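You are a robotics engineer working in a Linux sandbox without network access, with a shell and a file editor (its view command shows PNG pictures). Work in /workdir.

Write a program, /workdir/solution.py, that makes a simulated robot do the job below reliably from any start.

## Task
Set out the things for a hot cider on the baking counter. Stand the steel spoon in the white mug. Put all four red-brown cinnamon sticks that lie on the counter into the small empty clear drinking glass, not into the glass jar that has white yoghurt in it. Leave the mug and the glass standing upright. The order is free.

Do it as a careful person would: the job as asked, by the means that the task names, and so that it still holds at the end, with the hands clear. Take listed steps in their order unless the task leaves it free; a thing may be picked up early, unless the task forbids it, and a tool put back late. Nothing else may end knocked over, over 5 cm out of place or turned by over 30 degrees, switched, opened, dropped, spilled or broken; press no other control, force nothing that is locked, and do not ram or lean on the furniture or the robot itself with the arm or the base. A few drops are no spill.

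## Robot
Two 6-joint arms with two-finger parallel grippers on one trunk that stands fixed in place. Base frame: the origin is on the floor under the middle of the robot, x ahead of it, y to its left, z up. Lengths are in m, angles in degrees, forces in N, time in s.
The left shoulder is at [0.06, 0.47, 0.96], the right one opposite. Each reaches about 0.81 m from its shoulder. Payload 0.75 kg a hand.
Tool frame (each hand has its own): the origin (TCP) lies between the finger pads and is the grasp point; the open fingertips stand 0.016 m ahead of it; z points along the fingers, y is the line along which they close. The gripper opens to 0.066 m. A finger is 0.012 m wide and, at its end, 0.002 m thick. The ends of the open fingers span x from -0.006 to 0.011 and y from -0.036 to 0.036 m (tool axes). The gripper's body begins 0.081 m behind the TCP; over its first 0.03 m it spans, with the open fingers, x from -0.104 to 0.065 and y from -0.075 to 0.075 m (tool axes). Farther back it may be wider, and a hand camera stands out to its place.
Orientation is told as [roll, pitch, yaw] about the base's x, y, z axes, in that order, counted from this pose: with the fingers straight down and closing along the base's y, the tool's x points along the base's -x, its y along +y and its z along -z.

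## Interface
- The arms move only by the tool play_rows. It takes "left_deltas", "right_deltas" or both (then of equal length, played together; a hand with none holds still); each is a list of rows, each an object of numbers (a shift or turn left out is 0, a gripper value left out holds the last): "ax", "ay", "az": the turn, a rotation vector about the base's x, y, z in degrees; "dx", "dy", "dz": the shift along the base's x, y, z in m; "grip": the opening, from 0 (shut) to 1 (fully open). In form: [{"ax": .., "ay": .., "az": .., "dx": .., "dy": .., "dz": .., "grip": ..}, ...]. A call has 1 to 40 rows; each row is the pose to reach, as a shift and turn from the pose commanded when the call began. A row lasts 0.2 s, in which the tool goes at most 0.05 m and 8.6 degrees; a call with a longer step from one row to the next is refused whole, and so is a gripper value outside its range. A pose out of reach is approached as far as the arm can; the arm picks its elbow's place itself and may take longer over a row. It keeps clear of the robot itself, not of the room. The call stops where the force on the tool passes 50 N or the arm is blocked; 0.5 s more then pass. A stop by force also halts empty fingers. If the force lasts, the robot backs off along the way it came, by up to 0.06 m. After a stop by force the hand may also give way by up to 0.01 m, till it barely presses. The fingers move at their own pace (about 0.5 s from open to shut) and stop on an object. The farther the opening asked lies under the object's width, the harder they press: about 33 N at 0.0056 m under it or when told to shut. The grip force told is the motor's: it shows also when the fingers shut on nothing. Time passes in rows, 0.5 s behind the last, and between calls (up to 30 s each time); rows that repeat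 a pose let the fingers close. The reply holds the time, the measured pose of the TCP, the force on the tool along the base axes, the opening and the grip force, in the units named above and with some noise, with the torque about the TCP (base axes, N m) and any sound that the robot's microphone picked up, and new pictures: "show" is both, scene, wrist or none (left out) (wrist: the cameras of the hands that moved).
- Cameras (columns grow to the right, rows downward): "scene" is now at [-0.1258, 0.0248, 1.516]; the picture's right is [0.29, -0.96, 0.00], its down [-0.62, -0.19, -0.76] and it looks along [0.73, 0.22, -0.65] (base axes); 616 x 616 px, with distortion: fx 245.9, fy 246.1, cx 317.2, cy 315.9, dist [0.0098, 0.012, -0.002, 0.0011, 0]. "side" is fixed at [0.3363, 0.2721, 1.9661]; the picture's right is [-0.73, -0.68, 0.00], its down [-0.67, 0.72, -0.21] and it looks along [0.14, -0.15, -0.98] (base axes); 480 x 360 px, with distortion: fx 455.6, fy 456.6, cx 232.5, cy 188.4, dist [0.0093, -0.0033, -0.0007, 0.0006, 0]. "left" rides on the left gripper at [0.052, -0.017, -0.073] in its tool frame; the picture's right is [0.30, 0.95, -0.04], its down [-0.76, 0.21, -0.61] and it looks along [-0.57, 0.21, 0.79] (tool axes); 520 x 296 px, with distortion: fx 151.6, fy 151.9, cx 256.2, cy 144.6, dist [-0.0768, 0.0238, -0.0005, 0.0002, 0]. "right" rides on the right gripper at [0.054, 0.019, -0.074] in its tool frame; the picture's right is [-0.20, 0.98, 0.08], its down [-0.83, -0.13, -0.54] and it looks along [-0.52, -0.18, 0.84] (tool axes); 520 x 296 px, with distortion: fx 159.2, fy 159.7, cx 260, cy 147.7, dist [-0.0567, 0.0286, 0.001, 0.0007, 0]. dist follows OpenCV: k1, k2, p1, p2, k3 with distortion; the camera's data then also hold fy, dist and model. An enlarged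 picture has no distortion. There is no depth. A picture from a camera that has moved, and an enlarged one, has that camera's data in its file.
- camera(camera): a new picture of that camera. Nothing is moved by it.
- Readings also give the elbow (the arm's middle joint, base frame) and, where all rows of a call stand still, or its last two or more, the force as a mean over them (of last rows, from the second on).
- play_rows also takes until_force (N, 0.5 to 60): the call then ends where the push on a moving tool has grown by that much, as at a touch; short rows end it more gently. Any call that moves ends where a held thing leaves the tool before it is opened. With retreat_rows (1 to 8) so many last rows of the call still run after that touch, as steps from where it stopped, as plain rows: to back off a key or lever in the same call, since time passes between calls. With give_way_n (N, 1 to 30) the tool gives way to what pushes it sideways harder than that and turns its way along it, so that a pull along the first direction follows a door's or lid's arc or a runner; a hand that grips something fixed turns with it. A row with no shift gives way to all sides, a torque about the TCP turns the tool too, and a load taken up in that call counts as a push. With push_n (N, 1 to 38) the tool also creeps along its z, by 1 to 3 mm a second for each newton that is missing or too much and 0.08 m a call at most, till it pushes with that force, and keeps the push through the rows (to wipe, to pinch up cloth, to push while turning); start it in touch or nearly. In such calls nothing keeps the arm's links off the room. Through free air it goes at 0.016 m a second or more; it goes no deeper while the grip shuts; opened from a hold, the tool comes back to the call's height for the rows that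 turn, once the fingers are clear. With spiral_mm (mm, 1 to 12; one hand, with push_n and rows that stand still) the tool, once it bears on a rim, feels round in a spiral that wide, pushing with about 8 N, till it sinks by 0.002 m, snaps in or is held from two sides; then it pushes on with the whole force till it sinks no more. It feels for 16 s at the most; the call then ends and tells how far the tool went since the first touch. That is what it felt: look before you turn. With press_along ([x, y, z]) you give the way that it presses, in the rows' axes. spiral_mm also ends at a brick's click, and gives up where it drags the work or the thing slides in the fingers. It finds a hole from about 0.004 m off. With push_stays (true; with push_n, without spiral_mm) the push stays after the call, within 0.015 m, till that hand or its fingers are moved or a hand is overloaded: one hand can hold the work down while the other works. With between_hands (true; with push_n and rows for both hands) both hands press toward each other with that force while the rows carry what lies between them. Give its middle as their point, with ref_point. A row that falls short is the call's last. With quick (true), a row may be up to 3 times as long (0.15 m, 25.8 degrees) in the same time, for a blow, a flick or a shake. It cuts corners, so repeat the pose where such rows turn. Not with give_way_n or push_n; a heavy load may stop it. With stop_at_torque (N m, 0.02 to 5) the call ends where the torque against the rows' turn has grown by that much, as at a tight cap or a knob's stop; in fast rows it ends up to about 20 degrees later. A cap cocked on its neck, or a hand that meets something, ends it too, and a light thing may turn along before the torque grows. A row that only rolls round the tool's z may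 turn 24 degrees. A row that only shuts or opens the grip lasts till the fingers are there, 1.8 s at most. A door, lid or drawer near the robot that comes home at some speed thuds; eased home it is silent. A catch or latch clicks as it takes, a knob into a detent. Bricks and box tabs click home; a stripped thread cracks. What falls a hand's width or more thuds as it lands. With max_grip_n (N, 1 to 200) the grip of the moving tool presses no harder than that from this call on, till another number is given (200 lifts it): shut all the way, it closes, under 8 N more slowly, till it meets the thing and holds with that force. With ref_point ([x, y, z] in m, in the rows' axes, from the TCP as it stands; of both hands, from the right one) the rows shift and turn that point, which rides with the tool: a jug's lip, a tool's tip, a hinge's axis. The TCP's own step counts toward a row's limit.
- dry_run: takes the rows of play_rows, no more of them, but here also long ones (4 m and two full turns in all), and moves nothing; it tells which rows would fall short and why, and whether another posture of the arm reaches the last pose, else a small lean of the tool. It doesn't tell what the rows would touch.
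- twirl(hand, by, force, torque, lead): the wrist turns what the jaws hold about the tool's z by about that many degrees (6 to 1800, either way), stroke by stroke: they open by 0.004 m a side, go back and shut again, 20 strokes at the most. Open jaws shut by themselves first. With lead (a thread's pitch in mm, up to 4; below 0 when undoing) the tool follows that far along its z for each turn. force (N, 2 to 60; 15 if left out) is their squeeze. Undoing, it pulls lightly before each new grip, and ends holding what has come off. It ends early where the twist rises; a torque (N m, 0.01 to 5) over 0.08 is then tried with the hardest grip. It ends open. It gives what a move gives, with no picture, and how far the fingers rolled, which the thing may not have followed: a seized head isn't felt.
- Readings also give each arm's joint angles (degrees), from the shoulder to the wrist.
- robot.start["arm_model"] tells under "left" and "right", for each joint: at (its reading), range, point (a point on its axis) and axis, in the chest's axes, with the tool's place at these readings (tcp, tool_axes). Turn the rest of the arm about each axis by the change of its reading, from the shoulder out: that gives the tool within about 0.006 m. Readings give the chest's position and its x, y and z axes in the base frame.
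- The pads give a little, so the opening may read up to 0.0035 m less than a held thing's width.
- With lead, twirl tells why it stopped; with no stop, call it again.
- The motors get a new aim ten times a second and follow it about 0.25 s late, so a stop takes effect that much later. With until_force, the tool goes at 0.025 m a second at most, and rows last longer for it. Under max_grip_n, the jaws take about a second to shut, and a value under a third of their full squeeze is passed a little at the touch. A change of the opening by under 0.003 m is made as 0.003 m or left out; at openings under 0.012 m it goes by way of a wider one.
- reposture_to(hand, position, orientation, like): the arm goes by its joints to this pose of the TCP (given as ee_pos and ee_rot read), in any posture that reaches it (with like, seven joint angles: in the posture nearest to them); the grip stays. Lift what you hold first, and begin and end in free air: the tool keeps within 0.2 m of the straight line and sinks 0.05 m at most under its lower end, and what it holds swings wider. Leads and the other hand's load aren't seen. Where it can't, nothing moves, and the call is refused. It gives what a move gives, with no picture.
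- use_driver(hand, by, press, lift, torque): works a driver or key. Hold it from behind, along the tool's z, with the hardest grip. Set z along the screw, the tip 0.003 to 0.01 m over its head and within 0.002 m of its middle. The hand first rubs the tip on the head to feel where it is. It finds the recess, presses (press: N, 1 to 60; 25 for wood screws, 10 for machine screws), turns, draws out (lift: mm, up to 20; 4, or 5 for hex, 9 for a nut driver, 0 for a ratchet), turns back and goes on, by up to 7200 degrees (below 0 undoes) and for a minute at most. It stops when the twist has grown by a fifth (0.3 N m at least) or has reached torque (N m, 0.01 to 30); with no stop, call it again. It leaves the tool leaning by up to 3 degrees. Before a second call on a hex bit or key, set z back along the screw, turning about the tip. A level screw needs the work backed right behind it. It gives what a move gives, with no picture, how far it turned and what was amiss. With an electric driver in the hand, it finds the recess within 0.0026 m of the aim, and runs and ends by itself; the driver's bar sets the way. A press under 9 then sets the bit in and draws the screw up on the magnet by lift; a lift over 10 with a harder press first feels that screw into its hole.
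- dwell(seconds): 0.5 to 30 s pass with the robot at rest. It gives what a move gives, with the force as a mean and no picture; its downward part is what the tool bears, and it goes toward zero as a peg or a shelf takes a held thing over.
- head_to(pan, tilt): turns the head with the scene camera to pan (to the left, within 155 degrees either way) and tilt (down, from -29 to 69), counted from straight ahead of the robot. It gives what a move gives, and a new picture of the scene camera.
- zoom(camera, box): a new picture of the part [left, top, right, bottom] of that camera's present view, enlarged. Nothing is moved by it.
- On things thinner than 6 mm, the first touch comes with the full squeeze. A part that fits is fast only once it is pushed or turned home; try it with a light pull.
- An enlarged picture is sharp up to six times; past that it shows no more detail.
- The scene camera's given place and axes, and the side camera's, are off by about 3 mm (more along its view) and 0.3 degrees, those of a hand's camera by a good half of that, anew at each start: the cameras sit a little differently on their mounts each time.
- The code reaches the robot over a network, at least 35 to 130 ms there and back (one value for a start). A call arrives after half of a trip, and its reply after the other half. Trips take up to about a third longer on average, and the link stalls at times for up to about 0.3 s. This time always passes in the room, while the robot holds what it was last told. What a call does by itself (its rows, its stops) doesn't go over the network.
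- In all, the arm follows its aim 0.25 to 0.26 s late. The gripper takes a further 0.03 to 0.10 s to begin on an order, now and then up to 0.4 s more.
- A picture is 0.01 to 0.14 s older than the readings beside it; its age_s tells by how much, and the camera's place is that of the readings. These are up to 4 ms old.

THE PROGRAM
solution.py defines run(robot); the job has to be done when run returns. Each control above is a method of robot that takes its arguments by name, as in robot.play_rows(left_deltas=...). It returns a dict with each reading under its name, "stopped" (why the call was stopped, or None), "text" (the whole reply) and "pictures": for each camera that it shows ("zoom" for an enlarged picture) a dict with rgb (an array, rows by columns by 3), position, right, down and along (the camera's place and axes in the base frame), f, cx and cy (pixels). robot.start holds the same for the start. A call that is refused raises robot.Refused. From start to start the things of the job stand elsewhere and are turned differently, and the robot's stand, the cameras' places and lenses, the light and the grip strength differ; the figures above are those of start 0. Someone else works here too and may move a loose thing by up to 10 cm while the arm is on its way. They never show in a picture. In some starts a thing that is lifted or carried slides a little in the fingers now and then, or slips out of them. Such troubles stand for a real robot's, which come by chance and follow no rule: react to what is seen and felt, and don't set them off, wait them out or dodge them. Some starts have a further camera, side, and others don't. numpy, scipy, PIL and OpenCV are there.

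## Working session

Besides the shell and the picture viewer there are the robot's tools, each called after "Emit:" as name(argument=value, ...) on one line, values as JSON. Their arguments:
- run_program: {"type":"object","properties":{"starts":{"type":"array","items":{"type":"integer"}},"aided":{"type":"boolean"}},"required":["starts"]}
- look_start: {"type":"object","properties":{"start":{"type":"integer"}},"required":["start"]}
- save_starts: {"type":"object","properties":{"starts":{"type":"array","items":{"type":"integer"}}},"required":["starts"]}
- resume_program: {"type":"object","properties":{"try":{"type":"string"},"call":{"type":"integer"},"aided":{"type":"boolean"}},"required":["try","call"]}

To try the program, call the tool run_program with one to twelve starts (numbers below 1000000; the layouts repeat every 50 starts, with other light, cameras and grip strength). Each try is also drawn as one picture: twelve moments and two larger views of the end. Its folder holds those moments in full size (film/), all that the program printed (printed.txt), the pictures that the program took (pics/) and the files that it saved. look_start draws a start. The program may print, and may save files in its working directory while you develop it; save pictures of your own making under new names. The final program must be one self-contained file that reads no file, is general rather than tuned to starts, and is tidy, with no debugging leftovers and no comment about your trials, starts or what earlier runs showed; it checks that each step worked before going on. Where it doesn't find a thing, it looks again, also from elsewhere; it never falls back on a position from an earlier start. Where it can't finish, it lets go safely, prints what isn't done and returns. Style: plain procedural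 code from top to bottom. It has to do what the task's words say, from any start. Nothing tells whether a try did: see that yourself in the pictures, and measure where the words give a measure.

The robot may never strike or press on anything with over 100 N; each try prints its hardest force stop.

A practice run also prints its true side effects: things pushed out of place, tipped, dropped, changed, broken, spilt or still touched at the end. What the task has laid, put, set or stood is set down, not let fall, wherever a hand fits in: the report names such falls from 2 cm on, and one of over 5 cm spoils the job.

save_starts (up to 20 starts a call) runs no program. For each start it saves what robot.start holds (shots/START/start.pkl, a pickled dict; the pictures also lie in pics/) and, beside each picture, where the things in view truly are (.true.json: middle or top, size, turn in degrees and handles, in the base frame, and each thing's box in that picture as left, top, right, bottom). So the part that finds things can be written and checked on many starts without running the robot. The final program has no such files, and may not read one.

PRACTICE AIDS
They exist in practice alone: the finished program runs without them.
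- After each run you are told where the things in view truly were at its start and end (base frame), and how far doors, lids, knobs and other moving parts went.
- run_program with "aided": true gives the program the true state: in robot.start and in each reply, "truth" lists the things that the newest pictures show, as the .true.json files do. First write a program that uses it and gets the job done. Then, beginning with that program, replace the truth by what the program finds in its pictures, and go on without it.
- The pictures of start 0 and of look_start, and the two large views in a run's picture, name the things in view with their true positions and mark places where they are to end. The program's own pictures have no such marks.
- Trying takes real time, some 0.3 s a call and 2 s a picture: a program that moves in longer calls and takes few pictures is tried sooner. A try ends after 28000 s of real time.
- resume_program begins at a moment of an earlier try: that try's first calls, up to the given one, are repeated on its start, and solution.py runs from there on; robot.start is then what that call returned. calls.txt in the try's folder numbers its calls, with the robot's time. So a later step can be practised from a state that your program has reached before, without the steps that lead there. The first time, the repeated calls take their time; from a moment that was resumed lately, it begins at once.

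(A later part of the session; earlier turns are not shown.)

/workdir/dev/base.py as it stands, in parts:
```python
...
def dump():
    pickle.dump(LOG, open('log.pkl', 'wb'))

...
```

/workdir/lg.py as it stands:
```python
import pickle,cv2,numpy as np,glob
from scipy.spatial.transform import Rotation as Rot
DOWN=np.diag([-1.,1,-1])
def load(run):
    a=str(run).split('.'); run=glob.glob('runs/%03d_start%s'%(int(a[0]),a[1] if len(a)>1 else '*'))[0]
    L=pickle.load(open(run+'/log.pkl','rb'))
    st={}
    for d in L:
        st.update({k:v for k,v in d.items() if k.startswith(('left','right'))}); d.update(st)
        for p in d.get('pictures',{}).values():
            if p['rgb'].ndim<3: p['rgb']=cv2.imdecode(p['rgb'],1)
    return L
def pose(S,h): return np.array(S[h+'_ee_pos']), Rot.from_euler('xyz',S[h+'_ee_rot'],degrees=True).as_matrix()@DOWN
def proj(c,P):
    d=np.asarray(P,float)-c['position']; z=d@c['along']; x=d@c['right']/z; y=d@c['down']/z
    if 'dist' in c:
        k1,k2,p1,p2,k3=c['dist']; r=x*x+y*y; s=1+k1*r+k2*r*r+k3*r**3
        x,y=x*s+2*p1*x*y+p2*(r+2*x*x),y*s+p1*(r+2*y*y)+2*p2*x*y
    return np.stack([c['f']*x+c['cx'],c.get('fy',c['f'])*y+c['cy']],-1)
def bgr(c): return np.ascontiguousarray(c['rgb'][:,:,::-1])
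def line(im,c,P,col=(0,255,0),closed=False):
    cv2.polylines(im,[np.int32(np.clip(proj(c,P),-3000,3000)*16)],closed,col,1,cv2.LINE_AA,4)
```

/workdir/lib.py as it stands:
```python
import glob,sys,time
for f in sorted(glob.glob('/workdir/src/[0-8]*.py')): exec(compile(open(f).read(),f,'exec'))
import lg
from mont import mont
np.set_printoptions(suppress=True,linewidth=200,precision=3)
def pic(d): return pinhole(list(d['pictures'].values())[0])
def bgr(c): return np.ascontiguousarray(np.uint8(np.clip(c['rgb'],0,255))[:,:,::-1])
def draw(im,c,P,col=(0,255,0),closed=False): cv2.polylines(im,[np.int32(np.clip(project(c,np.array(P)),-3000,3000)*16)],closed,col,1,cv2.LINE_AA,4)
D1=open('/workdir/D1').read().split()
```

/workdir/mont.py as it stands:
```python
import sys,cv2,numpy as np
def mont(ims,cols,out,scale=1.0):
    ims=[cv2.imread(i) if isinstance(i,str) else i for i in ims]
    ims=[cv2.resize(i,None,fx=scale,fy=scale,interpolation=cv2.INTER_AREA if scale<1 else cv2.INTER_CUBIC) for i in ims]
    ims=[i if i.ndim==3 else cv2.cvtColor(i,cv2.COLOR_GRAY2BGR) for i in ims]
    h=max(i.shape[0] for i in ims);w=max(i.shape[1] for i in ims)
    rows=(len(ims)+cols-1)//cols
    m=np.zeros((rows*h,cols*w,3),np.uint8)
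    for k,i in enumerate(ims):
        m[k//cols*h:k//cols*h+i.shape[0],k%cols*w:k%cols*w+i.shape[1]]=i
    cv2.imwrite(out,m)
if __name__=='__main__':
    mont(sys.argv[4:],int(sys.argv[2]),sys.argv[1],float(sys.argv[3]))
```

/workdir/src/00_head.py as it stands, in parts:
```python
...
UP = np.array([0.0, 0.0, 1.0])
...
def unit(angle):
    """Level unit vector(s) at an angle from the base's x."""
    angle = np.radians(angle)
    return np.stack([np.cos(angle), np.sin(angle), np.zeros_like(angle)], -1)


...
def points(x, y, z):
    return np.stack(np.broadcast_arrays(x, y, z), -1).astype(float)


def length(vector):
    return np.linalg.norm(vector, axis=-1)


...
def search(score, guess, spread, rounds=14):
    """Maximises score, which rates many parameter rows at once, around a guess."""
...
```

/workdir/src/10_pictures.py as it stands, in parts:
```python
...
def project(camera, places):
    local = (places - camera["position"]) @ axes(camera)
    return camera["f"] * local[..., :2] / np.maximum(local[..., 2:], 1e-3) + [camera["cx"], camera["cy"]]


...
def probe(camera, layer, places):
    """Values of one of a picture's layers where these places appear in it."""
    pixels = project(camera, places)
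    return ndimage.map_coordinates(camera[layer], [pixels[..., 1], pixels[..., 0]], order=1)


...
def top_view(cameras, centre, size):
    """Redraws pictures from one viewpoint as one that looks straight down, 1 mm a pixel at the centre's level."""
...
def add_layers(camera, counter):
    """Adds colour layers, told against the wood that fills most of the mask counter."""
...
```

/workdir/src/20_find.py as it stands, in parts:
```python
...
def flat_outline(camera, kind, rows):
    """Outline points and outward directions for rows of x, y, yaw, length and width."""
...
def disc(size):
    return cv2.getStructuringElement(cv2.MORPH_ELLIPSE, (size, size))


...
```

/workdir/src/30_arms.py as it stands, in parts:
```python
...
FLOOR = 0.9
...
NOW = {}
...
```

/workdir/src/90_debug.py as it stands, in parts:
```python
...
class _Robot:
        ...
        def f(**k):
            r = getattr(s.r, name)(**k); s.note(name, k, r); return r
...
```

Emit:
run_program(starts=[1,2,5,7,10,13,14,58], aided=true)

```text
start 1: the program ran to its end; ended at 439 s after 252 calls; force stops 0; side effects: none; picture: runs/009_start1/film.png
truly, at the start (base frame, m): spoon middle [0.372, -0.096, 0.913], turned 88.0 degrees; mug middle [0.518, 0.188, 0.959], turned 29.0 degrees; cinnamon stick middle [0.407, 0.118, 0.915], turned -121.0 degrees; glass middle [0.542, 0.048, 0.958], turned 18.0 degrees; cinnamon stick middle [0.325, 0.204, 0.915], turned 8.0 degrees; cinnamon stick middle [0.35, 0.297, 0.915], turned -23.0 degrees; cinnamon stick middle [0.368, 0.061, 0.915], turned -46.0 degrees; fruit dryer dial middle [0.617, -0.429, 1.112], turned to 0.0 degrees (shut 0.0, open 90.0); apple ring middle [0.504, -0.317, 0.926], turned 74.0 degrees; fruit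 dryer door middle [0.63, -0.524, 0.998], turned to 0.0 degrees (shut 0.0, open 110.0); pastry brush middle [0.321, 0.476, 0.915], turned -73.0 degrees; apple ring middle [0.523, -0.248, 0.926], turned 74.0 degrees; apple board middle [0.523, -0.248, 0.916], turned -106.0 degrees; blender dial middle [0.594, 0.267, 0.949], turned to 0.0 degrees (shut 0.0, open 70.0); yoghurt maker dial middle [0.619, 0.013, 1.082], turned to 0.0 degrees (shut 0.0, open 90.0); blender lid middle [0.688, 0.271, 1.198], turned -84.0 degrees
truly, at the end (base frame, m): spoon middle [0.372, -0.096, 0.913], turned 88.0 degrees; mug middle [0.518, 0.188, 0.959], turned 29.0 degrees; cinnamon stick middle [0.407, 0.118, 0.915], turned -121.0 degrees; glass middle [0.542, 0.048, 0.958], turned 18.0 degrees; cinnamon stick middle [0.555, 0.059, 0.957], turned -105.0 degrees; cinnamon stick middle [0.552, 0.046, 0.957], turned -122.0 degrees; cinnamon stick middle [0.531, 0.038, 0.956], turned -36.0 degrees; pastry brush middle [0.321, 0.476, 0.915], turned -73.0 degrees; oil dish middle [0.447, 0.507, 0.929], turned 142.0 degrees; fruit dryer dial middle [0.617, -0.429, 1.112], turned to 0.0 degrees (shut 0.0, open 90.0); flour bowl middle [0.403, 0.667, 0.935], turned 74.0 degrees; apple ring middle [0.504, -0.317, 0.926], turned 74.0 degrees; linseed bag middle [0.59, 0.401, 0.989], turned -66.0 degrees; fruit dryer door middle [0.63, -0.524, 0.998], turned to 0.0 degrees (shut 0.0, open 110.0)
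truly, parts that move: fruit dryer dial turns from 0 (shut) to 90 (open) degrees: 0 at the start, 0 to 0 on the way, 0 at the end; fruit dryer door turns from 0 (shut) to 110 (open) degrees: 0 at the start, 0 to 0 on the way, 0 at the end; blender dial turns from 0 (shut) to 70 (open) degrees: 0 at the start, 0 to 0 on the way, 0 at the end; yoghurt maker dial turns from 0 (shut) to 90 (open) degrees: 0 at the start, 0 to 0 on the way, 0 at the end; top pan drawer slides from 0 (shut) to 418 (open) mm: 0 at the start, 0 to 0 on the way, 0 at the end; blender whisk turns from 0 (shut) to 360 (open) degrees: -0 at the start, -0 to -0 on the way, -0 at the end; yoghurt maker door turns from 0 (shut) to 110 (open) degrees: 0 at the start, 0 to 0 on the way, 0 at the end
['stick', 'stick', 'stick']

start 2: the program ran to its end; ended at 561 s after 337 calls; force stops 0; side effects: none; picture: runs/009_start2/film.png
truly, at the start (base frame, m): spoon middle [0.332, -0.218, 0.907], turned -112.0 degrees; mug middle [0.475, -0.057, 0.953], turned 95.0 degrees; cinnamon stick middle [0.355, 0.147, 0.908], turned -116.0 degrees; glass middle [0.509, 0.11, 0.947], turned -55.0 degrees; cinnamon stick middle [0.431, 0.254, 0.908], turned -107.0 degrees; cinnamon stick middle [0.302, 0.205, 0.908], turned -54.0 degrees; cinnamon stick middle [0.395, 0.056, 0.908], turned -29.0 degrees; fruit dryer dial middle [0.573, -0.489, 1.106], turned to 0.0 degrees (shut 0.0, open 90.0); apple ring middle [0.415, -0.331, 0.92], turned 80.0 degrees; fruit dryer door middle [0.579, -0.584, 0.992], turned to 0.0 degrees (shut 0.0, open 110.0); apple ring middle [0.429, -0.254, 0.92], turned 80.0 degrees; apple board middle [0.429, -0.254, 0.91], turned -100.0 degrees;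 pastry brush middle [0.334, 0.428, 0.909], turned -82.0 degrees; oil dish middle [0.491, 0.376, 0.922], turned 59.0 degrees; apple ring middle [0.443, -0.178, 0.92], turned 80.0 degrees; blender dial middle [0.598, 0.207, 0.943], turned to 0.0 degrees (shut 0.0, open 70.0)
truly, at the end (base frame, m): spoon middle [0.332, -0.218, 0.907], turned -112.0 degrees; mug middle [0.475, -0.057, 0.953], turned 95.0 degrees; cinnamon stick middle [0.506, 0.101, 0.948], turned -80.0 degrees; glass middle [0.509, 0.11, 0.947], turned -55.0 degrees; cinnamon stick middle [0.517, 0.117, 0.947], turned -41.0 degrees; cinnamon stick middle [0.302, 0.205, 0.908], turned -54.0 degrees; cinnamon stick middle [0.517, 0.104, 0.947], turned 101.0 degrees; pastry brush middle [0.334, 0.428, 0.909], turned -82.0 degrees; fruit dryer dial middle [0.573, -0.489, 1.106], turned to 0.0 degrees (shut 0.0, open 90.0); apple ring middle [0.415, -0.331, 0.92], turned 80.0 degrees; oil dish middle [0.491, 0.376, 0.922], turned 59.0 degrees; flour bowl middle [0.5, 0.59, 0.929], turned 106.0 degrees; apple ring middle [0.429, -0.254, 0.92], turned 80.0 degrees; fruit dryer door middle [0.579, -0.584, 0.992], turned to 0.0 degrees (shut 0.0, open 110.0); apple board middle [0.429, -0.254, 0.91], turned -100.0 degrees; pale ale bottle middle [0.599, 0.37, 1.018], turned 130.0 degrees
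truly, parts that move: fruit dryer dial turns from 0 (shut) to 90 (open) degrees: 0 at the start, 0 to 0 on the way, 0 at the end; fruit dryer door turns from 0 (shut) to 110 (open) degrees: 0 at the start, 0 to 0 on the way, 0 at the end; blender dial turns from 0 (shut) to 70 (open) degrees: 0 at the start, 0 to 0 on the way, 0 at the end; top pan drawer slides from 0 (shut) to 418 (open) mm: 0 at the start, 0 to 0 on the way, 0 at the end; yoghurt maker dial turns from 0 (shut) to 90 (open) degrees: 0 at the start, 0 to 0 on the way, 0 at the end; yoghurt maker door turns from 0 (shut) to 110 (open) degrees: 0 at the start, 0 to 0 on the way, 0 at the end; blender whisk turns from 0 (shut) to 360 (open) degrees: -0 at the start, -0 to -0 on the way, -0 at the end
['stick', 'stick', 'stick']

start 5: the program ran to its end; ended at 258 s after 165 calls; force stops 0; side effects: none; picture: runs/009_start5/film.png
truly, at the start (base frame, m): spoon middle [0.377, -0.091, 0.914], turned 93.0 degrees; mug middle [0.554, -0.029, 0.962], turned 91.0 degrees; cinnamon stick middle [0.43, 0.103, 0.914], turned -169.0 degrees; glass middle [0.549, 0.146, 0.956], turned -81.0 degrees; cinnamon stick middle [0.354, 0.133, 0.914], turned -13.0 degrees; cinnamon stick middle [0.4, 0.186, 0.914], turned 13.0 degrees; cinnamon stick middle [0.38, 0.052, 0.914], turned -165.0 degrees; fruit dryer dial middle [0.609, -0.45, 1.112], turned to 0.0 degrees (shut 0.0, open 90.0); apple ring middle [0.5, -0.321, 0.925], turned 96.0 degrees; fruit dryer door middle [0.616, -0.546, 0.998], turned to 0.0 degrees (shut 0.0, open 110.0); apple ring middle [0.492, -0.246, 0.925], turned 96.0 degrees; apple board middle [0.492, -0.246, 0.915], turned -84.0 degrees; pastry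 brush middle [0.372, 0.466, 0.915], turned -83.0 degrees; oil dish middle [0.5, 0.405, 0.926], turned 131.0 degrees; apple ring middle [0.485, -0.171, 0.925], turned 96.0 degrees; yoghurt maker dial middle [0.64, -0.009, 1.082], turned to 0.0 degrees (shut 0.0, open 90.0)
truly, at the end (base frame, m): spoon middle [0.566, -0.03, 0.997], turned -128.0 degrees; mug middle [0.554, -0.029, 0.962], turned 91.0 degrees; cinnamon stick middle [0.547, 0.127, 0.953], turned -90.0 degrees; glass middle [0.549, 0.145, 0.956], turned -81.0 degrees; cinnamon stick middle [0.554, 0.155, 0.953], turned -112.0 degrees; cinnamon stick middle [0.565, 0.15, 0.954], turned -114.0 degrees; cinnamon stick middle [0.551, 0.143, 0.949], turned -14.0 degrees; pastry brush middle [0.372, 0.466, 0.915], turned -83.0 degrees; fruit dryer dial middle [0.609, -0.45, 1.112], turned to 0.0 degrees (shut 0.0, open 90.0); oil dish middle [0.5, 0.405, 0.926], turned 131.0 degrees; apple ring middle [0.5, -0.321, 0.925], turned 96.0 degrees; flour bowl middle [0.506, 0.605, 0.935], turned 117.0 degrees; fruit dryer door middle [0.616, -0.546, 0.998], turned to 0.0 degrees (shut 0.0, open 110.0); apple ring middle [0.492, -0.246, 0.925], turned 96.0 degrees
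truly, parts that move: fruit dryer dial turns from 0 (shut) to 90 (open) degrees: 0 at the start, 0 to 0 on the way, 0 at the end; fruit dryer door turns from 0 (shut) to 110 (open) degrees: 0 at the start, 0 to 0 on the way, 0 at the end; yoghurt maker dial turns from 0 (shut) to 90 (open) degrees: 0 at the start, 0 to 0 on the way, 0 at the end; blender dial turns from 0 (shut) to 70 (open) degrees: 0 at the start, 0 to 0 on the way, 0 at the end; top pan drawer slides from 0 (shut) to 418 (open) mm: 0 at the start, 0 to 0 on the way, 0 at the end; yoghurt maker door turns from 0 (shut) to 110 (open) degrees: 0 at the start, 0 to 0 on the way, 0 at the end; blender whisk turns from 0 (shut) to 360 (open) degrees: -0 at the start, -0 to -0 on the way, -0 at the end
['stick', 'stick', 'stick', 'stick', 'spoon']

start 7: the program ran to its end; ended at 527 s after 317 calls; force stops 0; side effects: none; picture: runs/009_start7/film.png
truly, at the start (base frame, m): spoon middle [0.303, -0.072, 0.897], turned 82.0 degrees; mug middle [0.497, -0.025, 0.944], turned 116.0 degrees; cinnamon stick middle [0.387, 0.01, 0.898], turned 21.0 degrees; glass middle [0.522, 0.132, 0.94], turned 4.0 degrees; cinnamon stick middle [0.4, 0.099, 0.898], turned 168.0 degrees; cinnamon stick middle [0.316, 0.195, 0.898], turned -72.0 degrees; cinnamon stick middle [0.405, -0.072, 0.898], turned 80.0 degrees; fruit dryer dial middle [0.562, -0.493, 1.096], turned to 0.0 degrees (shut 0.0, open 90.0); apple ring middle [0.381, -0.348, 0.91], turned 52.0 degrees; apple ring middle [0.426, -0.29, 0.91], turned 52.0 degrees; fruit dryer door middle [0.567, -0.589, 0.981], turned to 0.0 degrees (shut 0.0, open 110.0); apple board middle [0.426, -0.29, 0.899], turned -128.0 degrees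; pastry brush middle [0.34, 0.423, 0.898], turned -104.0 degrees; blender dial middle [0.594, 0.202, 0.933], turned to 0.0 degrees (shut 0.0, open 70.0); blender lid middle [0.688, 0.199, 1.181], turned -89.0 degrees; apple ring middle [0.47, -0.232, 0.91], turned 52.0 degrees
truly, at the end (base frame, m): spoon middle [0.303, -0.072, 0.897], turned 82.0 degrees; mug middle [0.497, -0.025, 0.944], turned 116.0 degrees; cinnamon stick middle [0.387, 0.01, 0.898], turned 21.0 degrees; glass middle [0.522, 0.132, 0.94], turned 4.0 degrees; cinnamon stick middle [0.534, 0.13, 0.939], turned 4.0 degrees; cinnamon stick middle [0.316, 0.195, 0.898], turned -72.0 degrees; cinnamon stick middle [0.405, -0.072, 0.898], turned 80.0 degrees; fruit dryer dial middle [0.562, -0.493, 1.096], turned to 0.0 degrees (shut 0.0, open 90.0); pastry brush middle [0.34, 0.423, 0.898], turned -104.0 degrees; apple ring middle [0.381, -0.348, 0.91], turned 52.0 degrees; oil dish middle [0.503, 0.469, 0.911], turned 33.0 degrees; apple ring middle [0.426, -0.29, 0.91], turned 52.0 degrees; fruit dryer door middle [0.567, -0.589, 0.981], turned to 0.0 degrees (shut 0.0, open 110.0); flour bowl middle [0.499, 0.607, 0.918], turned 65.0 degrees; apple board middle [0.426, -0.29, 0.899], turned -128.0 degrees
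truly, parts that move: fruit dryer dial turns from 0 (shut) to 90 (open) degrees: 0 at the start, 0 to 0 on the way, 0 at the end; fruit dryer door turns from 0 (shut) to 110 (open) degrees: 0 at the start, 0 to 0 on the way, 0 at the end; blender dial turns from 0 (shut) to 70 (open) degrees: 0 at the start, 0 to 0 on the way, 0 at the end; yoghurt maker dial turns from 0 (shut) to 90 (open) degrees: 0 at the start, 0 to 0 on the way, 0 at the end; yoghurt maker door turns from 0 (shut) to 110 (open) degrees: 0 at the start, 0 to 0 on the way, 0 at the end; top pan drawer slides from 0 (shut) to 418 (open) mm: 0 at the start, 0 to 0 on the way, 0 at the end; blender whisk turns from 0 (shut) to 360 (open) degrees: -0 at the start, -0 to -0 on the way, -0 at the end
['stick']

start 10: the program ran to its end; ended at 334 s after 205 calls; force stops 0; side effects: none; picture: runs/009_start10/film.png
truly, at the start (base frame, m): spoon middle [0.412, -0.315, 0.902], turned 78.0 degrees; mug middle [0.605, -0.249, 0.945], turned 103.0 degrees; cinnamon stick middle [0.424, -0.122, 0.903], turned 96.0 degrees; glass middle [0.643, -0.098, 0.941], turned 106.0 degrees; cinnamon stick middle [0.488, -0.013, 0.903], turned -75.0 degrees; cinnamon stick middle [0.495, 0.074, 0.903], turned 162.0 degrees; cinnamon stick middle [0.498, -0.284, 0.903], turned 3.0 degrees; apple ring middle [0.499, -0.389, 0.913], turned 108.0 degrees; flour bowl middle [0.625, 0.448, 0.924], turned 64.0 degrees; peaches tin middle [0.424, -0.535, 0.953], turned 173.0 degrees; rice bowl middle [0.631, 0.573, 0.929], turned 78.0 degrees; pastry brush middle [0.554, 0.269, 0.903], turned -106.0 degrees; yoghurt maker dial middle [0.702, -0.256, 1.071], turned to 0.0 degrees (shut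 0.0, open 90.0); apple ring middle [0.521, -0.455, 0.913], turned 108.0 degrees; apple board middle [0.521, -0.455, 0.904], turned -72.0 degrees
truly, at the end (base frame, m): spoon middle [0.412, -0.315, 0.902], turned 78.0 degrees; mug middle [0.605, -0.249, 0.945], turned 103.0 degrees; cinnamon stick middle [0.424, -0.122, 0.903], turned 96.0 degrees; glass middle [0.643, -0.098, 0.941], turned 106.0 degrees; cinnamon stick middle [0.642, -0.097, 0.94], turned 158.0 degrees; cinnamon stick middle [0.495, 0.074, 0.903], turned 162.0 degrees; cinnamon stick middle [0.498, -0.284, 0.903], turned 3.0 degrees; peaches tin middle [0.424, -0.535, 0.953], turned 173.0 degrees; apple ring middle [0.499, -0.389, 0.913], turned 108.0 degrees; apple ring middle [0.521, -0.455, 0.913], turned 108.0 degrees; apple board middle [0.521, -0.455, 0.904], turned -72.0 degrees; fruit dryer dial middle [0.604, -0.688, 1.101], turned to 0.0 degrees (shut 0.0, open 90.0); apple ring middle [0.543, -0.521, 0.913], turned 108.0 degrees
truly, parts that move: yoghurt maker dial turns from 0 (shut) to 90 (open) degrees: 0 at the start, 0 to 0 on the way, 0 at the end; blender dial turns from 0 (shut) to 70 (open) degrees: 0 at the start, 0 to 0 on the way, 0 at the end; top pan drawer slides from 0 (shut) to 418 (open) mm: 0 at the start, 0 to 0 on the way, 0 at the end; blender whisk turns from 0 (shut) to 360 (open) degrees: -0 at the start, -0 to -0 on the way, -0 at the end; yoghurt maker door turns from 0 (shut) to 110 (open) degrees: 0 at the start, 0 to 0 on the way, 0 at the end; fruit dryer dial turns from 0 (shut) to 90 (open) degrees: 0 at the start, 0 to 0 on the way, 0 at the end
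['stick']

start 13: the program ran to its end; ended at 360 s after 216 calls; force stops 0; side effects: none; picture: runs/009_start13/film.png
truly, at the start (base frame, m): spoon middle [0.371, -0.165, 0.894], turned 95.0 degrees; mug middle [0.514, -0.098, 0.942], turned 155.0 degrees; cinnamon stick middle [0.337, -0.023, 0.895], turned -129.0 degrees; glass middle [0.563, 0.009, 0.933], turned -4.0 degrees; cinnamon stick middle [0.429, 0.186, 0.895], turned 19.0 degrees; cinnamon stick middle [0.381, 0.117, 0.895], turned 171.0 degrees; cinnamon stick middle [0.444, 0.025, 0.895], turned -58.0 degrees; yoghurt maker dial middle [0.624, -0.084, 1.063], turned to 0.0 degrees (shut 0.0, open 90.0); apple ring middle [0.502, -0.281, 0.907], turned 52.0 degrees; apple ring middle [0.453, -0.344, 0.907], turned 52.0 degrees; apple board middle [0.453, -0.344, 0.897], turned -128.0 degrees; yoghurt maker door middle [0.625, -0.14, 0.964], turned to 0.0 degrees (shut 0.0, open 110.0); apple ring middle [0.403, -0.407, 0.907], turned 52.0 degrees; blender dial middle [0.634, 0.171, 0.93], turned to 0.0 degrees (shut 0.0, open 70.0); soy drink carton middle [0.626, 0.319, 0.991], turned 13.0 degrees
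truly, at the end (base frame, m): spoon middle [0.546, -0.098, 0.972], turned -150.0 degrees; mug middle [0.515, -0.098, 0.942], turned 155.0 degrees; cinnamon stick middle [0.551, -0.001, 0.933], turned -166.0 degrees; glass middle [0.561, 0.011, 0.933], turned -5.0 degrees; cinnamon stick middle [0.571, 0.019, 0.933], turned -166.0 degrees; cinnamon stick middle [0.563, 0.003, 0.933], turned 14.0 degrees; cinnamon stick middle [0.575, 0.006, 0.933], turned -166.0 degrees; fruit dryer dial middle [0.563, -0.522, 1.093], turned to 0.0 degrees (shut 0.0, open 90.0); apple ring middle [0.403, -0.407, 0.907], turned 52.0 degrees; pastry brush middle [0.418, 0.46, 0.896], turned -83.0 degrees; apple ring middle [0.453, -0.344, 0.907], turned 52.0 degrees; apple board middle [0.453, -0.344, 0.897], turned -128.0 degrees; fruit dryer door middle [0.563, -0.618, 0.979], turned to 0.0 degrees (shut 0.0, open 110.0); oil dish middle [0.543, 0.45, 0.909], turned 51.0 degrees; flour bowl middle [0.525, 0.627, 0.916], turned 78.0 degrees; apple ring middle [0.502, -0.281, 0.907], turned 52.0 degrees
truly, parts that move: yoghurt maker dial turns from 0 (shut) to 90 (open) degrees: 0 at the start, 0 to 0 on the way, 0 at the end; yoghurt maker door turns from 0 (shut) to 110 (open) degrees: 0 at the start, 0 to 0 on the way, 0 at the end; blender dial turns from 0 (shut) to 70 (open) degrees: 0 at the start, 0 to 0 on the way, 0 at the end; fruit dryer dial turns from 0 (shut) to 90 (open) degrees: 0 at the start, 0 to 0 on the way, 0 at the end; fruit dryer door turns from 0 (shut) to 110 (open) degrees: 0 at the start, 0 to 0 on the way, 0 at the end; top pan drawer slides from 0 (shut) to 418 (open) mm: 0 at the start, 0 to 0 on the way, 0 at the end; blender whisk turns from 0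 (shut) to 360 (open) degrees: -0 at the start, -0 to -0 on the way, -0 at the end
['stick', 'stick', 'stick', 'stick', 'spoon']

start 14: the program ran to its end; ended at 501 s after 286 calls; force stops 0; side effects: none; picture: runs/009_start14/film.png
truly, at the start (base frame, m): spoon middle [0.438, -0.172, 0.9], turned -106.0 degrees; mug middle [0.634, -0.108, 0.948], turned -165.0 degrees; cinnamon stick middle [0.474, -0.001, 0.901], turned 173.0 degrees; glass middle [0.684, 0.145, 0.944], turned 56.0 degrees; cinnamon stick middle [0.468, 0.056, 0.901], turned -9.0 degrees; cinnamon stick middle [0.57, 0.19, 0.901], turned 63.0 degrees; cinnamon stick middle [0.531, -0.024, 0.901], turned -91.0 degrees; fruit dryer dial middle [0.646, -0.563, 1.099], turned to 0.0 degrees (shut 0.0, open 90.0); apple ring middle [0.567, -0.433, 0.912], turned 91.0 degrees; apple ring middle [0.565, -0.352, 0.912], turned 91.0 degrees; apple board middle [0.565, -0.352, 0.902], turned -89.0 degrees; apple ring middle [0.564, -0.271, 0.912], turned 91.0 degrees; fruit dryer door middle [0.643, -0.659, 0.984], turned to 0.0 degrees (shut 0.0, open 110.0)
truly, at the end (base frame, m): spoon middle [0.67, -0.096, 0.978], turned -156.0 degrees; mug middle [0.634, -0.108, 0.948], turned -165.0 degrees; cinnamon stick middle [0.68, 0.157, 0.939], turned 177.0 degrees; glass middle [0.684, 0.145, 0.944], turned 56.0 degrees; cinnamon stick middle [0.672, 0.145, 0.939], turned 3.0 degrees; cinnamon stick middle [0.689, 0.146, 0.939], turned -45.0 degrees; cinnamon stick middle [0.688, 0.13, 0.939], turned -84.0 degrees; fruit dryer dial middle [0.646, -0.563, 1.099], turned to 0.0 degrees (shut 0.0, open 90.0); apple ring middle [0.567, -0.433, 0.912], turned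 91.0 degrees
truly, parts that move: fruit dryer dial turns from 0 (shut) to 90 (open) degrees: 0 at the start, 0 to 0 on the way, 0 at the end; fruit dryer door turns from 0 (shut) to 110 (open) degrees: 0 at the start, 0 to 0 on the way, 0 at the end; blender dial turns from 0 (shut) to 70 (open) degrees: 0 at the start, 0 to 0 on the way, 0 at the end; top pan drawer slides from 0 (shut) to 418 (open) mm: 0 at the start, 0 to 0 on the way, 0 at the end; yoghurt maker dial turns from 0 (shut) to 90 (open) degrees: 0 at the start, 0 to 0 on the way, 0 at the end; yoghurt maker door turns from 0 (shut) to 110 (open) degrees: 0 at the start, 0 to 0 on the way, 0 at the end; blender whisk turns from 0 (shut) to 360 (open) degrees: -0 at the start, -0 to -0 on the way, -0 at the end
['stick', 'stick', 'stick', 'stick', 'spoon']

start 58: the program ran to its end; ended at 535 s after 325 calls; force stops 0; side effects: none; picture: runs/009_start58/film.png
truly, at the start (base frame, m): spoon middle [0.385, -0.148, 0.91], turned 92.0 degrees; mug middle [0.597, 0.005, 0.957], turned -60.0 degrees; cinnamon stick middle [0.408, 0.105, 0.912], turned -80.0 degrees; glass middle [0.485, 0.199, 0.951], turned 154.0 degrees; cinnamon stick middle [0.39, 0.303, 0.912], turned 99.0 degrees; cinnamon stick middle [0.363, 0.154, 0.912], turned 109.0 degrees; cinnamon stick middle [0.463, 0.005, 0.912], turned 128.0 degrees; apple ring middle [0.528, -0.366, 0.922], turned 96.0 degrees; fruit dryer dial middle [0.656, -0.468, 1.109], turned to 0.0 degrees (shut 0.0, open 90.0); apple ring middle [0.52, -0.289, 0.922], turned 96.0 degrees; apple board middle [0.52, -0.289, 0.912], turned -84.0 degrees; soap pump middle [0.602, 0.33, 1.053], slid to -0.0 (shut 0.0, open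 0.013); pastry brush middle [0.348, 0.482, 0.912], turned -78.0 degrees; oil dish middle [0.506, 0.401, 0.925], turned 69.0 degrees; apple ring middle [0.513, -0.212, 0.922], turned 96.0 degrees; fruit dryer door middle [0.669, -0.563, 0.995], turned to 0.0 degrees (shut 0.0, open 110.0)
truly, at the end (base frame, m): spoon middle [0.385, -0.148, 0.91], turned 92.0 degrees; mug middle [0.597, 0.005, 0.957], turned -60.0 degrees; cinnamon stick middle [0.408, 0.105, 0.912], turned -80.0 degrees; glass middle [0.485, 0.199, 0.951], turned 154.0 degrees; cinnamon stick middle [0.39, 0.303, 0.912], turned 99.0 degrees; cinnamon stick middle [0.495, 0.189, 0.952], turned -3.0 degrees; cinnamon stick middle [0.498, 0.207, 0.953], turned -34.0 degrees; pastry brush middle [0.348, 0.482, 0.912], turned -78.0 degrees; flour bowl middle [0.43, 0.588, 0.932], turned 62.0 degrees; oil dish middle [0.506, 0.401, 0.925], turned 69.0 degrees; soap pump middle [0.602, 0.33, 1.053], slid to -0.0 (shut 0.0, open 0.013); fruit dryer dial middle [0.656, -0.468, 1.109], turned to 0.0 degrees (shut 0.0, open 90.0); apple ring middle [0.528, -0.366, 0.922], turned 96.0 degrees; apple ring middle [0.52, -0.289, 0.922], turned 96.0 degrees
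truly, parts that move: fruit dryer dial turns from 0 (shut) to 90 (open) degrees: 0 at the start, 0 to 0 on the way, 0 at the end; soap pump slides from 0 (shut) to 13 (open) mm: -0 at the start, -0 to -0 on the way, -0 at the end; fruit dryer door turns from 0 (shut) to 110 (open) degrees: 0 at the start, 0 to 0 on the way, 0 at the end; blender dial turns from 0 (shut) to 70 (open) degrees: 0 at the start, 0 to 0 on the way, 0 at the end; top pan drawer slides from 0 (shut) to 418 (open) mm: 63.9 at the start, 63.9 to 63.9 on the way, 63.9 at the end; blender whisk turns from 0 (shut) to 360 (open) degrees: -0 at the start, -0 to -0 on the way, -0 at the end; yoghurt maker dial turns from 0 (shut) to 90 (open) degrees: 0 at the start, 0 to 0 on the way, 0 at the end; yoghurt maker door turns from 0 (shut) to 110 (open) degrees: 0 at the start, 0 to 0 on the way, 0 at the end
['stick', 'stick']
```

```bash
cd /workdir; cat > sm.py <<'E'
from lib import *
# compact story of runs
for r in sys.argv[1:]:
    L=lg.load(r); o=''
    for i,d in enumerate(L):
        a=d['args']; h='left' if 'left_deltas' in a else 'right'
        if 'max_grip_n' in a: o+=' g%.1f/%.0f'%(d[h+'_finger_gap']*1000,d[h+'_grasp_force'])
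        if d.get('stopped'): o+=' STOP%d(%s)'%(i,d['stopped'][:14])
        for n,a,res,e in d.get('trace',[]):
            if n=='survey': o+='\n %d S%d/%d'%(i,len(res['sticks']),len(res['spoons']))
            if n=='next_plan' and res: o+=' %s%s c%.0f'%('R' if 'lay' in res else '',res.get('hand','-')[0],res['cost'])+(' %s t%d s%d'%(res['thing']['kind'][:2],*res['grasp'][:2]) if 'grasp' in res else '')
            if n=='refind_flat': o+=' f%.2f'%res['score']
            if n=='refind_glass': o+=' v%.2f'%res['score']
            if n=='plan_put': o+=' p%.0f'%res['cost']
            if n=='mug_has_moved' and res: o+=' MOVED'
            if n in('touch_down','locate_hand') and not res: o+=' !%s%d'%(n[:3],i)
            if n in('take','put','lay'): o+=' %s%s'%(n,'+' if res else '-')
    print(r,len(L),o)
E
python3 sm.py 9.1 9.2 9.7 9.10 9.58 9.13 9.14
```

```text
9.1 253 
 10 S4/1 l c3 st t45 s0 f0.61 f0.62 g19.2/6 take-
 28 S4/1 l c3 st t45 s0 f0.67 f0.58 g10.2/11 take+ p3 v0.68 put+
 58 S3/1 l c3 st t45 s12 f0.70 f0.61 g10.5/10 take+ p3 v0.63 put+
 88 S2/1 l c4 st t45 s12 f0.69 f0.64 g10.5/9 take+ p3 v0.63 put+
 120 S1/1 l c4 st t45 s-12 f0.36 take-
 131 S1/1 l c4 st t45 s-12 f0.35 take-
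 142 S1/1 l c4 st t45 s-12 f0.38 take-
 153 S1/1 l c4 st t45 s-12 f0.38 take-
 164 S1/1 l c4 st t45 s-12 f0.33 take-
 175 S1/1 l c4 st t45 s-12 f0.36 take-
 186 S1/1 l c4 st t45 s-12 f0.34 take-
 197 S1/1 l c4 st t45 s-12 f0.38 take-
 208 S1/1 l c4 st t45 s-12 f0.34 take-
 219 S1/1 l c4 st t45 s-12 f0.37 take-
 230 S1/1 l c4 st t45 s-12 f0.36 take-
 241 S1/1 l c4 st t45 s-12 f0.36 take-
 252 S1/1
9.2 338 
 10 S4/1 l c2 st t45 s-12 f0.56 f0.57 g20.0/6 take-
 28 S4/1 l c1 st t45 s0 f0.63 f0.64 g21.2/6 take-
 46 S4/1 l c1 st t45 s0 f0.66 f0.65 g19.1/6 take-
 64 S4/1 l c1 st t45 s0 f0.67 f0.65 g10.4/8 take+ p1 v0.70 put+
 94 S3/1 l c1 st t45 s0 f0.77 f0.70 g10.7/7 take+ p1 v0.67 put+
 124 S2/1 l c3 st t45 s-12 f0.72 f0.68 g27.3/6 take-
 142 S2/1 l c3 st t45 s-12 f0.70 f0.70 g11.9/6 take+ p1 v0.65 put+
 172 S1/1 l c3 st t38 s-12 f0.84 f0.86 g28.1/6 take-
 190 S1/1 l c3 st t38 s-12 f0.85 f0.83 g25.5/6 take-
 209 S1/1 l c3 st t38 s-12 f0.86 f0.84 g24.4/8 take-
 228 S1/1 l c3 st t38 s-12 f0.85 f0.85 g24.9/7 take-
 246 S1/1 l c3 st t38 s-12 f0.86 f0.85 g26.7/9 take-
 264 S1/1 l c3 st t38 s-12 f0.85 f0.84 g25.5/7 take-
 282 S1/1 l c3 st t38 s-12 f0.86 f0.85 g25.5/6 take-
 300 S1/1 l c3 st t38 s-12 f0.84 f0.84 g24.9/8 take-
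 318 S1/1 l c3 st t38 s-12 f0.86 f0.84 g26.1/6 take-
 337 S1/1
9.7 318 
 10 S4/1 l c2 st t45 s12 f0.77 f0.73 g24.5/6 take-
 28 S4/1 l c2 st t45 s12 f0.75 f0.71 g29.3/5 take-
 46 S4/1 l c2 st t45 s12 f0.74 f0.72 g10.5/12 take+ p2 v0.70 put+
 79 S3/1 l c4 st t38 s-12 f0.65 f0.54 g28.0/8 take-
 98 S3/1 l c4 st t38 s-12 f0.61 f0.48 g30.0/6 take-
 116 S3/1 l c4 st t38 s-12 f0.63 f0.48 g29.3/7 take-
 134 S3/1 l c4 st t38 s-12 f0.60 f0.48 g32.3/7 take-
 152 S3/1 l c4 st t38 s-12 f0.65 f0.46 g27.8/8 take-
 171 S3/1 l c4 st t38 s-12 f0.58 f0.47 g28.5/7 take-
 189 S3/1 l c4 st t38 s-12 f0.65 f0.47 g26.2/8 take-
 207 S3/1 l c3 st t38 s-12 f0.67 f0.48 g30.5/6 take-
 225 S3/1 l c4 st t38 s-12 f0.65 f0.48 g28.0/8 take-
 243 S3/1 l c4 st t38 s-12 f0.65 f0.46 g30.2/6 take-
 262 S3/1 l c4 st t38 s-12 f0.63 f0.47 g32.3/6 take-
 280 S3/1 l c4 st t38 s-12 f0.63 f0.48 g32.5/9 take-
 298 S3/1 l c4 st t38 s-12 f0.58 f0.44 g29.7/7 take-
 317 S3/1
9.10 206 
 10 S4/1 r c2 st t45 s-12 f0.50 f0.45 g10.8/7 take+ p2 v0.70 put+
 40 S3/1 r c3 st t38 s0 f0.32 take-
 51 S3/1 r c3 st t38 s0 f0.31 take-
 62 S3/1 r c3 st t38 s0 f0.35 take-
 73 S3/1 r c3 st t38 s0 f0.33 take-
 84 S3/1 r c3 st t38 s0 f0.34 take-
 95 S3/1 r c3 st t38 s0 f0.34 take-
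 106 S3/1 r c3 st t38 s0 f0.35 take-
 117 S3/1 r c3 st t38 s0 f0.33 take-
 128 S3/1 r c3 st t38 s0 f0.33 take-
 139 S3/1 r c3 st t38 s0 f0.35 take-
 150 S3/1 r c3 st t38 s0 f0.35 take-
 161 S3/1 r c3 st t38 s0 f0.35 take-
 172 S3/1 r c3 st t38 s0 f0.32 take-
 183 S3/1 r c3 st t38 s0 f0.32 take-
 194 S3/1 r c3 st t38 s0 f0.33 take-
 205 S3/1
9.58 326 
 10 S4/1 l c1 st t45 s0 f0.79 f0.77 g10.7/9 take+ p1 v0.65 put+
 40 S3/1 l c2 st t38 s0 f0.83 f0.81 g10.6/10 take+ p2 v0.64 put+
 70 S2/1 Rl c1 st t0 s0 f0.78 f0.80 g23.3/6 take-
 88 S2/1 Rl c1 st t0 s0 f0.79 f0.77 g22.4/7 take-
 107 S2/1 Rl c1 st t0 s0 f0.78 f0.80 g24.1/8 take-
 125 S2/1 Rl c1 st t0 s0 f0.79 f0.80 g24.1/5 take-
 145 S2/1 Rl c1 st t0 s0 f0.79 f0.79 g23.2/6 take-
 163 S2/1 Rl c1 st t0 s0 f0.79 f0.80 g23.5/7 take-
 181 S2/1 Rl c1 st t0 s0 f0.78 f0.78 g25.8/6 take-
 199 S2/1 Rl c1 st t0 s0 f0.78 f0.80 g20.0/6 take-
 217 S2/1 Rl c1 st t0 s0 f0.79 f0.79 g20.6/8 take-
 235 S2/1 Rl c1 st t0 s0 f0.77 f0.78 g20.9/7 take-
 253 S2/1 Rl c1 st t0 s0 f0.79 f0.79 g20.7/8 take-
 271 S2/1 Rl c1 st t0 s0 f0.79 f0.80 g26.0/5 take-
 289 S2/1 Rl c1 st t0 s0 f0.77 f0.79 g24.8/7 take-
 307 S2/1 Rl c1 st t0 s0 f0.79 f0.80 g28.0/7 take-
 325 S2/1
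9.13 217 
 10 S4/1 l c2 st t45 s0 f0.83 f0.78 g10.1/9 take+ p2 v0.70 put+
 41 S3/1 l c2 st t45 s0 f0.82 f0.76 g22.6/7 take-
 59 S3/1 l c2 st t45 s0 f0.82 f0.77 g18.3/8 take-
 77 S3/1 l c2 st t45 s0 f0.82 f0.78 g17.9/7 take-
 95 S3/1 l c2 st t45 s0 f0.81 f0.78 g9.7/12 take+ p2 v0.68 put+
 125 S2/1 l c3 st t38 s0 f0.78 f0.77 g10.1/8 take+ p2 v0.71 put+
 159 S1/1 l c3 st t38 s-12 f0.84 f0.84 g9.7/13 take+ p2 v0.62 put+
 188 S0/1 r c1 sp t25 s-10 f0.60 f0.60 g10.5/26 take+ p-0 put+
 216 S0/0
9.14 287 
 10 S4/1 l c7 st t45 s0 f0.52 f0.55 g23.5/5 take-
 28 S4/1 l c6 st t45 s0 f0.53 f0.49 g9.8/6 take+ p7 v0.48 put+
 59 S3/1 l c7 st t45 s0 f0.36 take-
 70 S3/1 l c7 st t45 s0 f0.37 take-
 81 S3/1 l c7 st t45 s0 f0.38 take-
 92 S3/1 l c7 st t45 s0 f0.38 take-
 103 S3/1 l c7 st t45 s0 f0.36 take-
 114 S3/1 l c7 st t45 s0 f0.38 take-
 125 S3/1 l c7 st t45 s0 f0.39 take-
 136 S3/1 l c7 st t45 s0 f0.38 take-
 147 S3/1 l c7 st t45 s0 f0.41 f0.55 g9.6/9 take+ p7 v0.53 put+
 179 S2/1 l c7 st t45 s12 f0.53 f0.79 g26.9/5 take-
 197 S2/1 l c7 st t45 s12 f0.50 f0.78 g9.2/14 take+ p6 v0.53 put+
 227 S1/1 l c9 st t45 s-24 f0.52 f0.73 g15.3/5 take+ p7 v0.50 put+
 258 S0/1 r c1 sp t15 s10 f0.70 f0.75 g10.4/33 take+ p1 put+
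 286 S0/0
```

```bash
cd /workdir; cat > t19.py <<'E'
from lib import *
ims=[]
for r,j in [('9.1',122),('9.10',42),('9.14',61),('9.7',83),('9.10',14),('9.14',181)]:
    L=lg.load(r); NOW['eye']=pic(L[1])['position']
    i,t=[(i,t) for i,d in enumerate(L) for t in d.get('trace',[]) if t[0]=='refind_flat' and i>=j][0]
    cam=dict(t[1][0],rgb=pic(L[i])['rgb']); th=t[1][1]
    v=add_layers(top_view([cam],th['centre'],(170,170)),True)
    im=bgr(v); f=t[2]; P,_=flat_outline(v,'stick',np.array([[*f['centre'][:2],f['yaw'],f['length'],f['width']]]))
    im=cv2.resize(im,(296,296))
    for p in project(v,P[0]): cv2.circle(im,tuple(np.int32((p+.5)*296/170)),1,(0,255,0),-1)
    ims.append(np.hstack([bgr(cam),im,cv2.resize(cv2.cvtColor(np.uint8(np.clip(v['red']*250+100,0,255)),cv2.COLOR_GRAY2BGR),(296,296))]))
mont(ims,2,'v/a.png',0.85)
E
python3 t19.py
```

```text
(no output)
```

View /workdir/v/a.png

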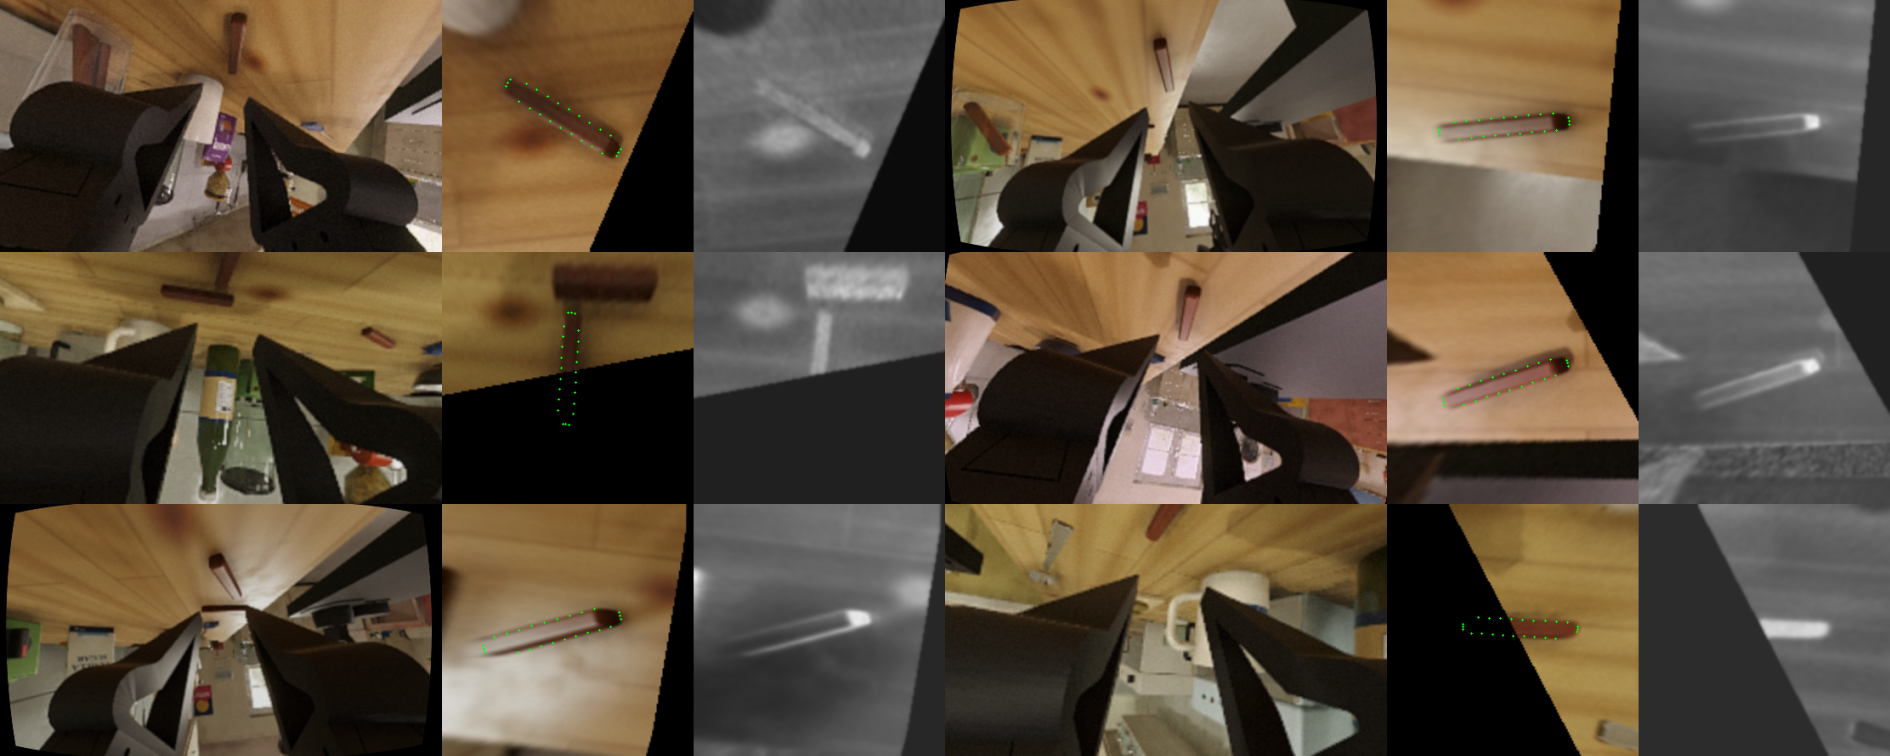

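```bash
cd /workdir; cat > t20.py <<'E'
from lib import *; import pickle,os
if not os.path.exists('dev/refind.pkl'):
    C=[]
    for f in sorted(glob.glob('runs/00[89]_*')):
        r=f[7]+'.'+f.split('start')[1]; L=lg.load(r); seen=[]
        for i,d in enumerate(L):
            for t in d.get('trace',[]):
                if t[0]=='refind_flat':
                    cam=dict(t[1][0],rgb=pic(d)['rgb'])
                    if all(length(cam['position']-s)>0.008 for s in seen): C.append((r,i,cam,t[1][1])); seen.append(cam['position'])
    pickle.dump(C,open('dev/refind.pkl','wb'))
C=pickle.load(open('dev/refind.pkl','rb'))
def rf(camera,thing,k):
    kind, size = thing["kind"], 2 * int(500 * thing["length"]) + 100
    view = add_layers(top_view([camera], thing["centre"], (size, size)), True)
    view['x']=view['red']-k*view['light'] if kind=='stick' else view['pale']-k*view['light']*0.6
    guess = [*thing["centre"][:2], thing["yaw"], thing["length"], thing["width"]]
    view['in']=cv2.erode(np.float32(view['rgb'].max(-1)>0),disc(9))
    def rate(rows, reach):
        p,o=flat_outline(view, kind, rows); w=probe(view,'in',p)
        drop=probe(view,'x',p-reach*o)-probe(view,'x',p+reach*o)
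        return (np.tanh(drop/(0.25+0.3*k))*w).sum(-1)/np.maximum(w.sum(-1),0.6*w.shape[-1])
    guess, _ = search(lambda rows: rate(rows, 0.005), guess, [0.005, 0.005, 3, 0, 0])
    fit, score = search(lambda rows: rate(rows, 0.0025), guess, [0.002, 0.002, 1, 0, 0])
    e=points(*fit[:2],FLOOR)-thing['centre']
    return score,abs(e@unit(thing['yaw']))*1e3,abs(e@unit(thing['yaw']+90))*1e3,abs(fit[2]-thing['yaw'])
for kind in('stick','spoon'):
  D=[c for c in C if c[3]['kind']==kind]
  for k in (0,0.5,1):
    A=np.array([rf(c[2],c[3],k) for c in D]); N=np.array([rf(c[2],dict(c[3],centre=c[3]['centre']+0.045*unit(c[3]['yaw']+90)),k) for c in D])
    print(kind,k,len(D),'score',np.sort(A[:,0])[:5],'dev90',np.percentile(A[:,1:],90,axis=0).round(1),'max',A[:,1:].max(0).round(1),'null',np.sort(N[N[:,1:3].max(1)<15,0])[-4:])
E
python3 t20.py
```

```text
stick 0 129 score [0.238 0.323 0.355 0.443 0.446] dev90 [2.3 2.1 1.2] max [ 9.5 15.   4.6] null [0.383 0.41  0.48  0.564]
stick 0.5 129 score [0.41  0.477 0.517 0.542 0.608] dev90 [2.8 2.4 1.9] max [12.9 15.1  4.8] null [0.697 0.711 0.748 0.802]
stick 1 129 score [0.532 0.548 0.571 0.637 0.645] dev90 [2.9 2.8 2.3] max [33.8 15.5  5.4] null [0.756 0.778 0.793 0.852]
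spoon 0 24 score [0.28  0.69  0.694 0.698 0.716] dev90 [6.2 1.3 1. ] max [7.7 5.9 4.3] null [0.292 0.346 0.37  0.414]
spoon 0.5 24 score [0.499 0.503 0.509 0.547 0.559] dev90 [6.5 1.  1. ] max [56.4 10.9  1.2] null [0.233 0.256 0.285 0.293]
spoon 1 24 score [0.32  0.332 0.345 0.37  0.381] dev90 [7.8 1.6 1.5] max [47.1 10.3  2.1] null [0.215 0.219 0.313 0.339]
```

```bash
cd /workdir; sed -i '/^for kind in/,$d' t20.py; cat > t21.py <<'E'
from t20 import *
ims=[]
for c in C:
    st=c[3]['kind']=='stick'
    a=rf(c[2],c[3],0.4 if st else 0); n=rf(c[2],dict(c[3],centre=c[3]['centre']+0.045*unit(c[3]['yaw']+90)),0.4 if st else 0)
    if a[0]<0.55 or a[1]>7 or a[2]>5 or (n[0]>0.5 and max(n[1:3])<12):
        print(c[:2],np.round(a,2),np.round(n,2))
        im=bgr(c[2]); th=c[3]
        for off,col in((0,(0,255,0)),(0.045,(255,0,0))): draw(im,c[2],[th['centre']+off*unit(th['yaw']+90)+0.005*UP+s*th['length']*unit(th['yaw']) for s in(-.5,.5)],col)
        cv2.putText(im,str(c[:2]),(4,286),0,0.6,(0,255,255),1); ims.append(im)
mont(ims,4,'v/a.png',0.8)
E
python3 t21.py
```

```text
('8.12', 162) [ 0.34 21.   11.62  1.26] [0.1  7.17 1.04 5.82]
('8.3', 89) [ 0.4   5.57 14.53  3.34] [ 0.71 33.45 28.79  1.64]
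('8.8', 12) [0.85 0.14 0.09 0.54] [ 0.67  0.25 11.39 12.95]
('8.8', 210) [0.82 7.71 0.5  0.01] [ 0.3  13.44  9.23  0.26]
('9.10', 14) [0.53 1.53 0.26 1.33] [ 0.76 15.52 62.37 10.12]
('9.10', 42) [0.46 2.2  0.19 0.59] [ 0.46  2.37 45.18  0.71]
('9.14', 12) [ 0.68 12.49  0.47  2.02] [ 0.61 15.42  8.34  1.55]
('9.14', 14) [0.72 8.03 0.02 1.  ] [ 0.68 15.05  8.29  1.33]
('9.14', 32) [0.72 8.92 0.06 1.12] [ 0.62 16.03  8.84  4.37]
('9.58', 12) [0.77 0.7  0.89 0.95] [ 0.74  1.5  10.18 11.34]
('9.58', 14) [0.75 3.07 0.28 1.24] [ 0.7  11.29  6.22 12.74]
('9.7', 83) [0.6  3.41 0.57 0.64] [ 0.56  4.43  5.05 16.81]
('9.7', 303) [0.51 0.13 0.74 0.3 ] [ 0.67  0.77  5.34 17.06]
```

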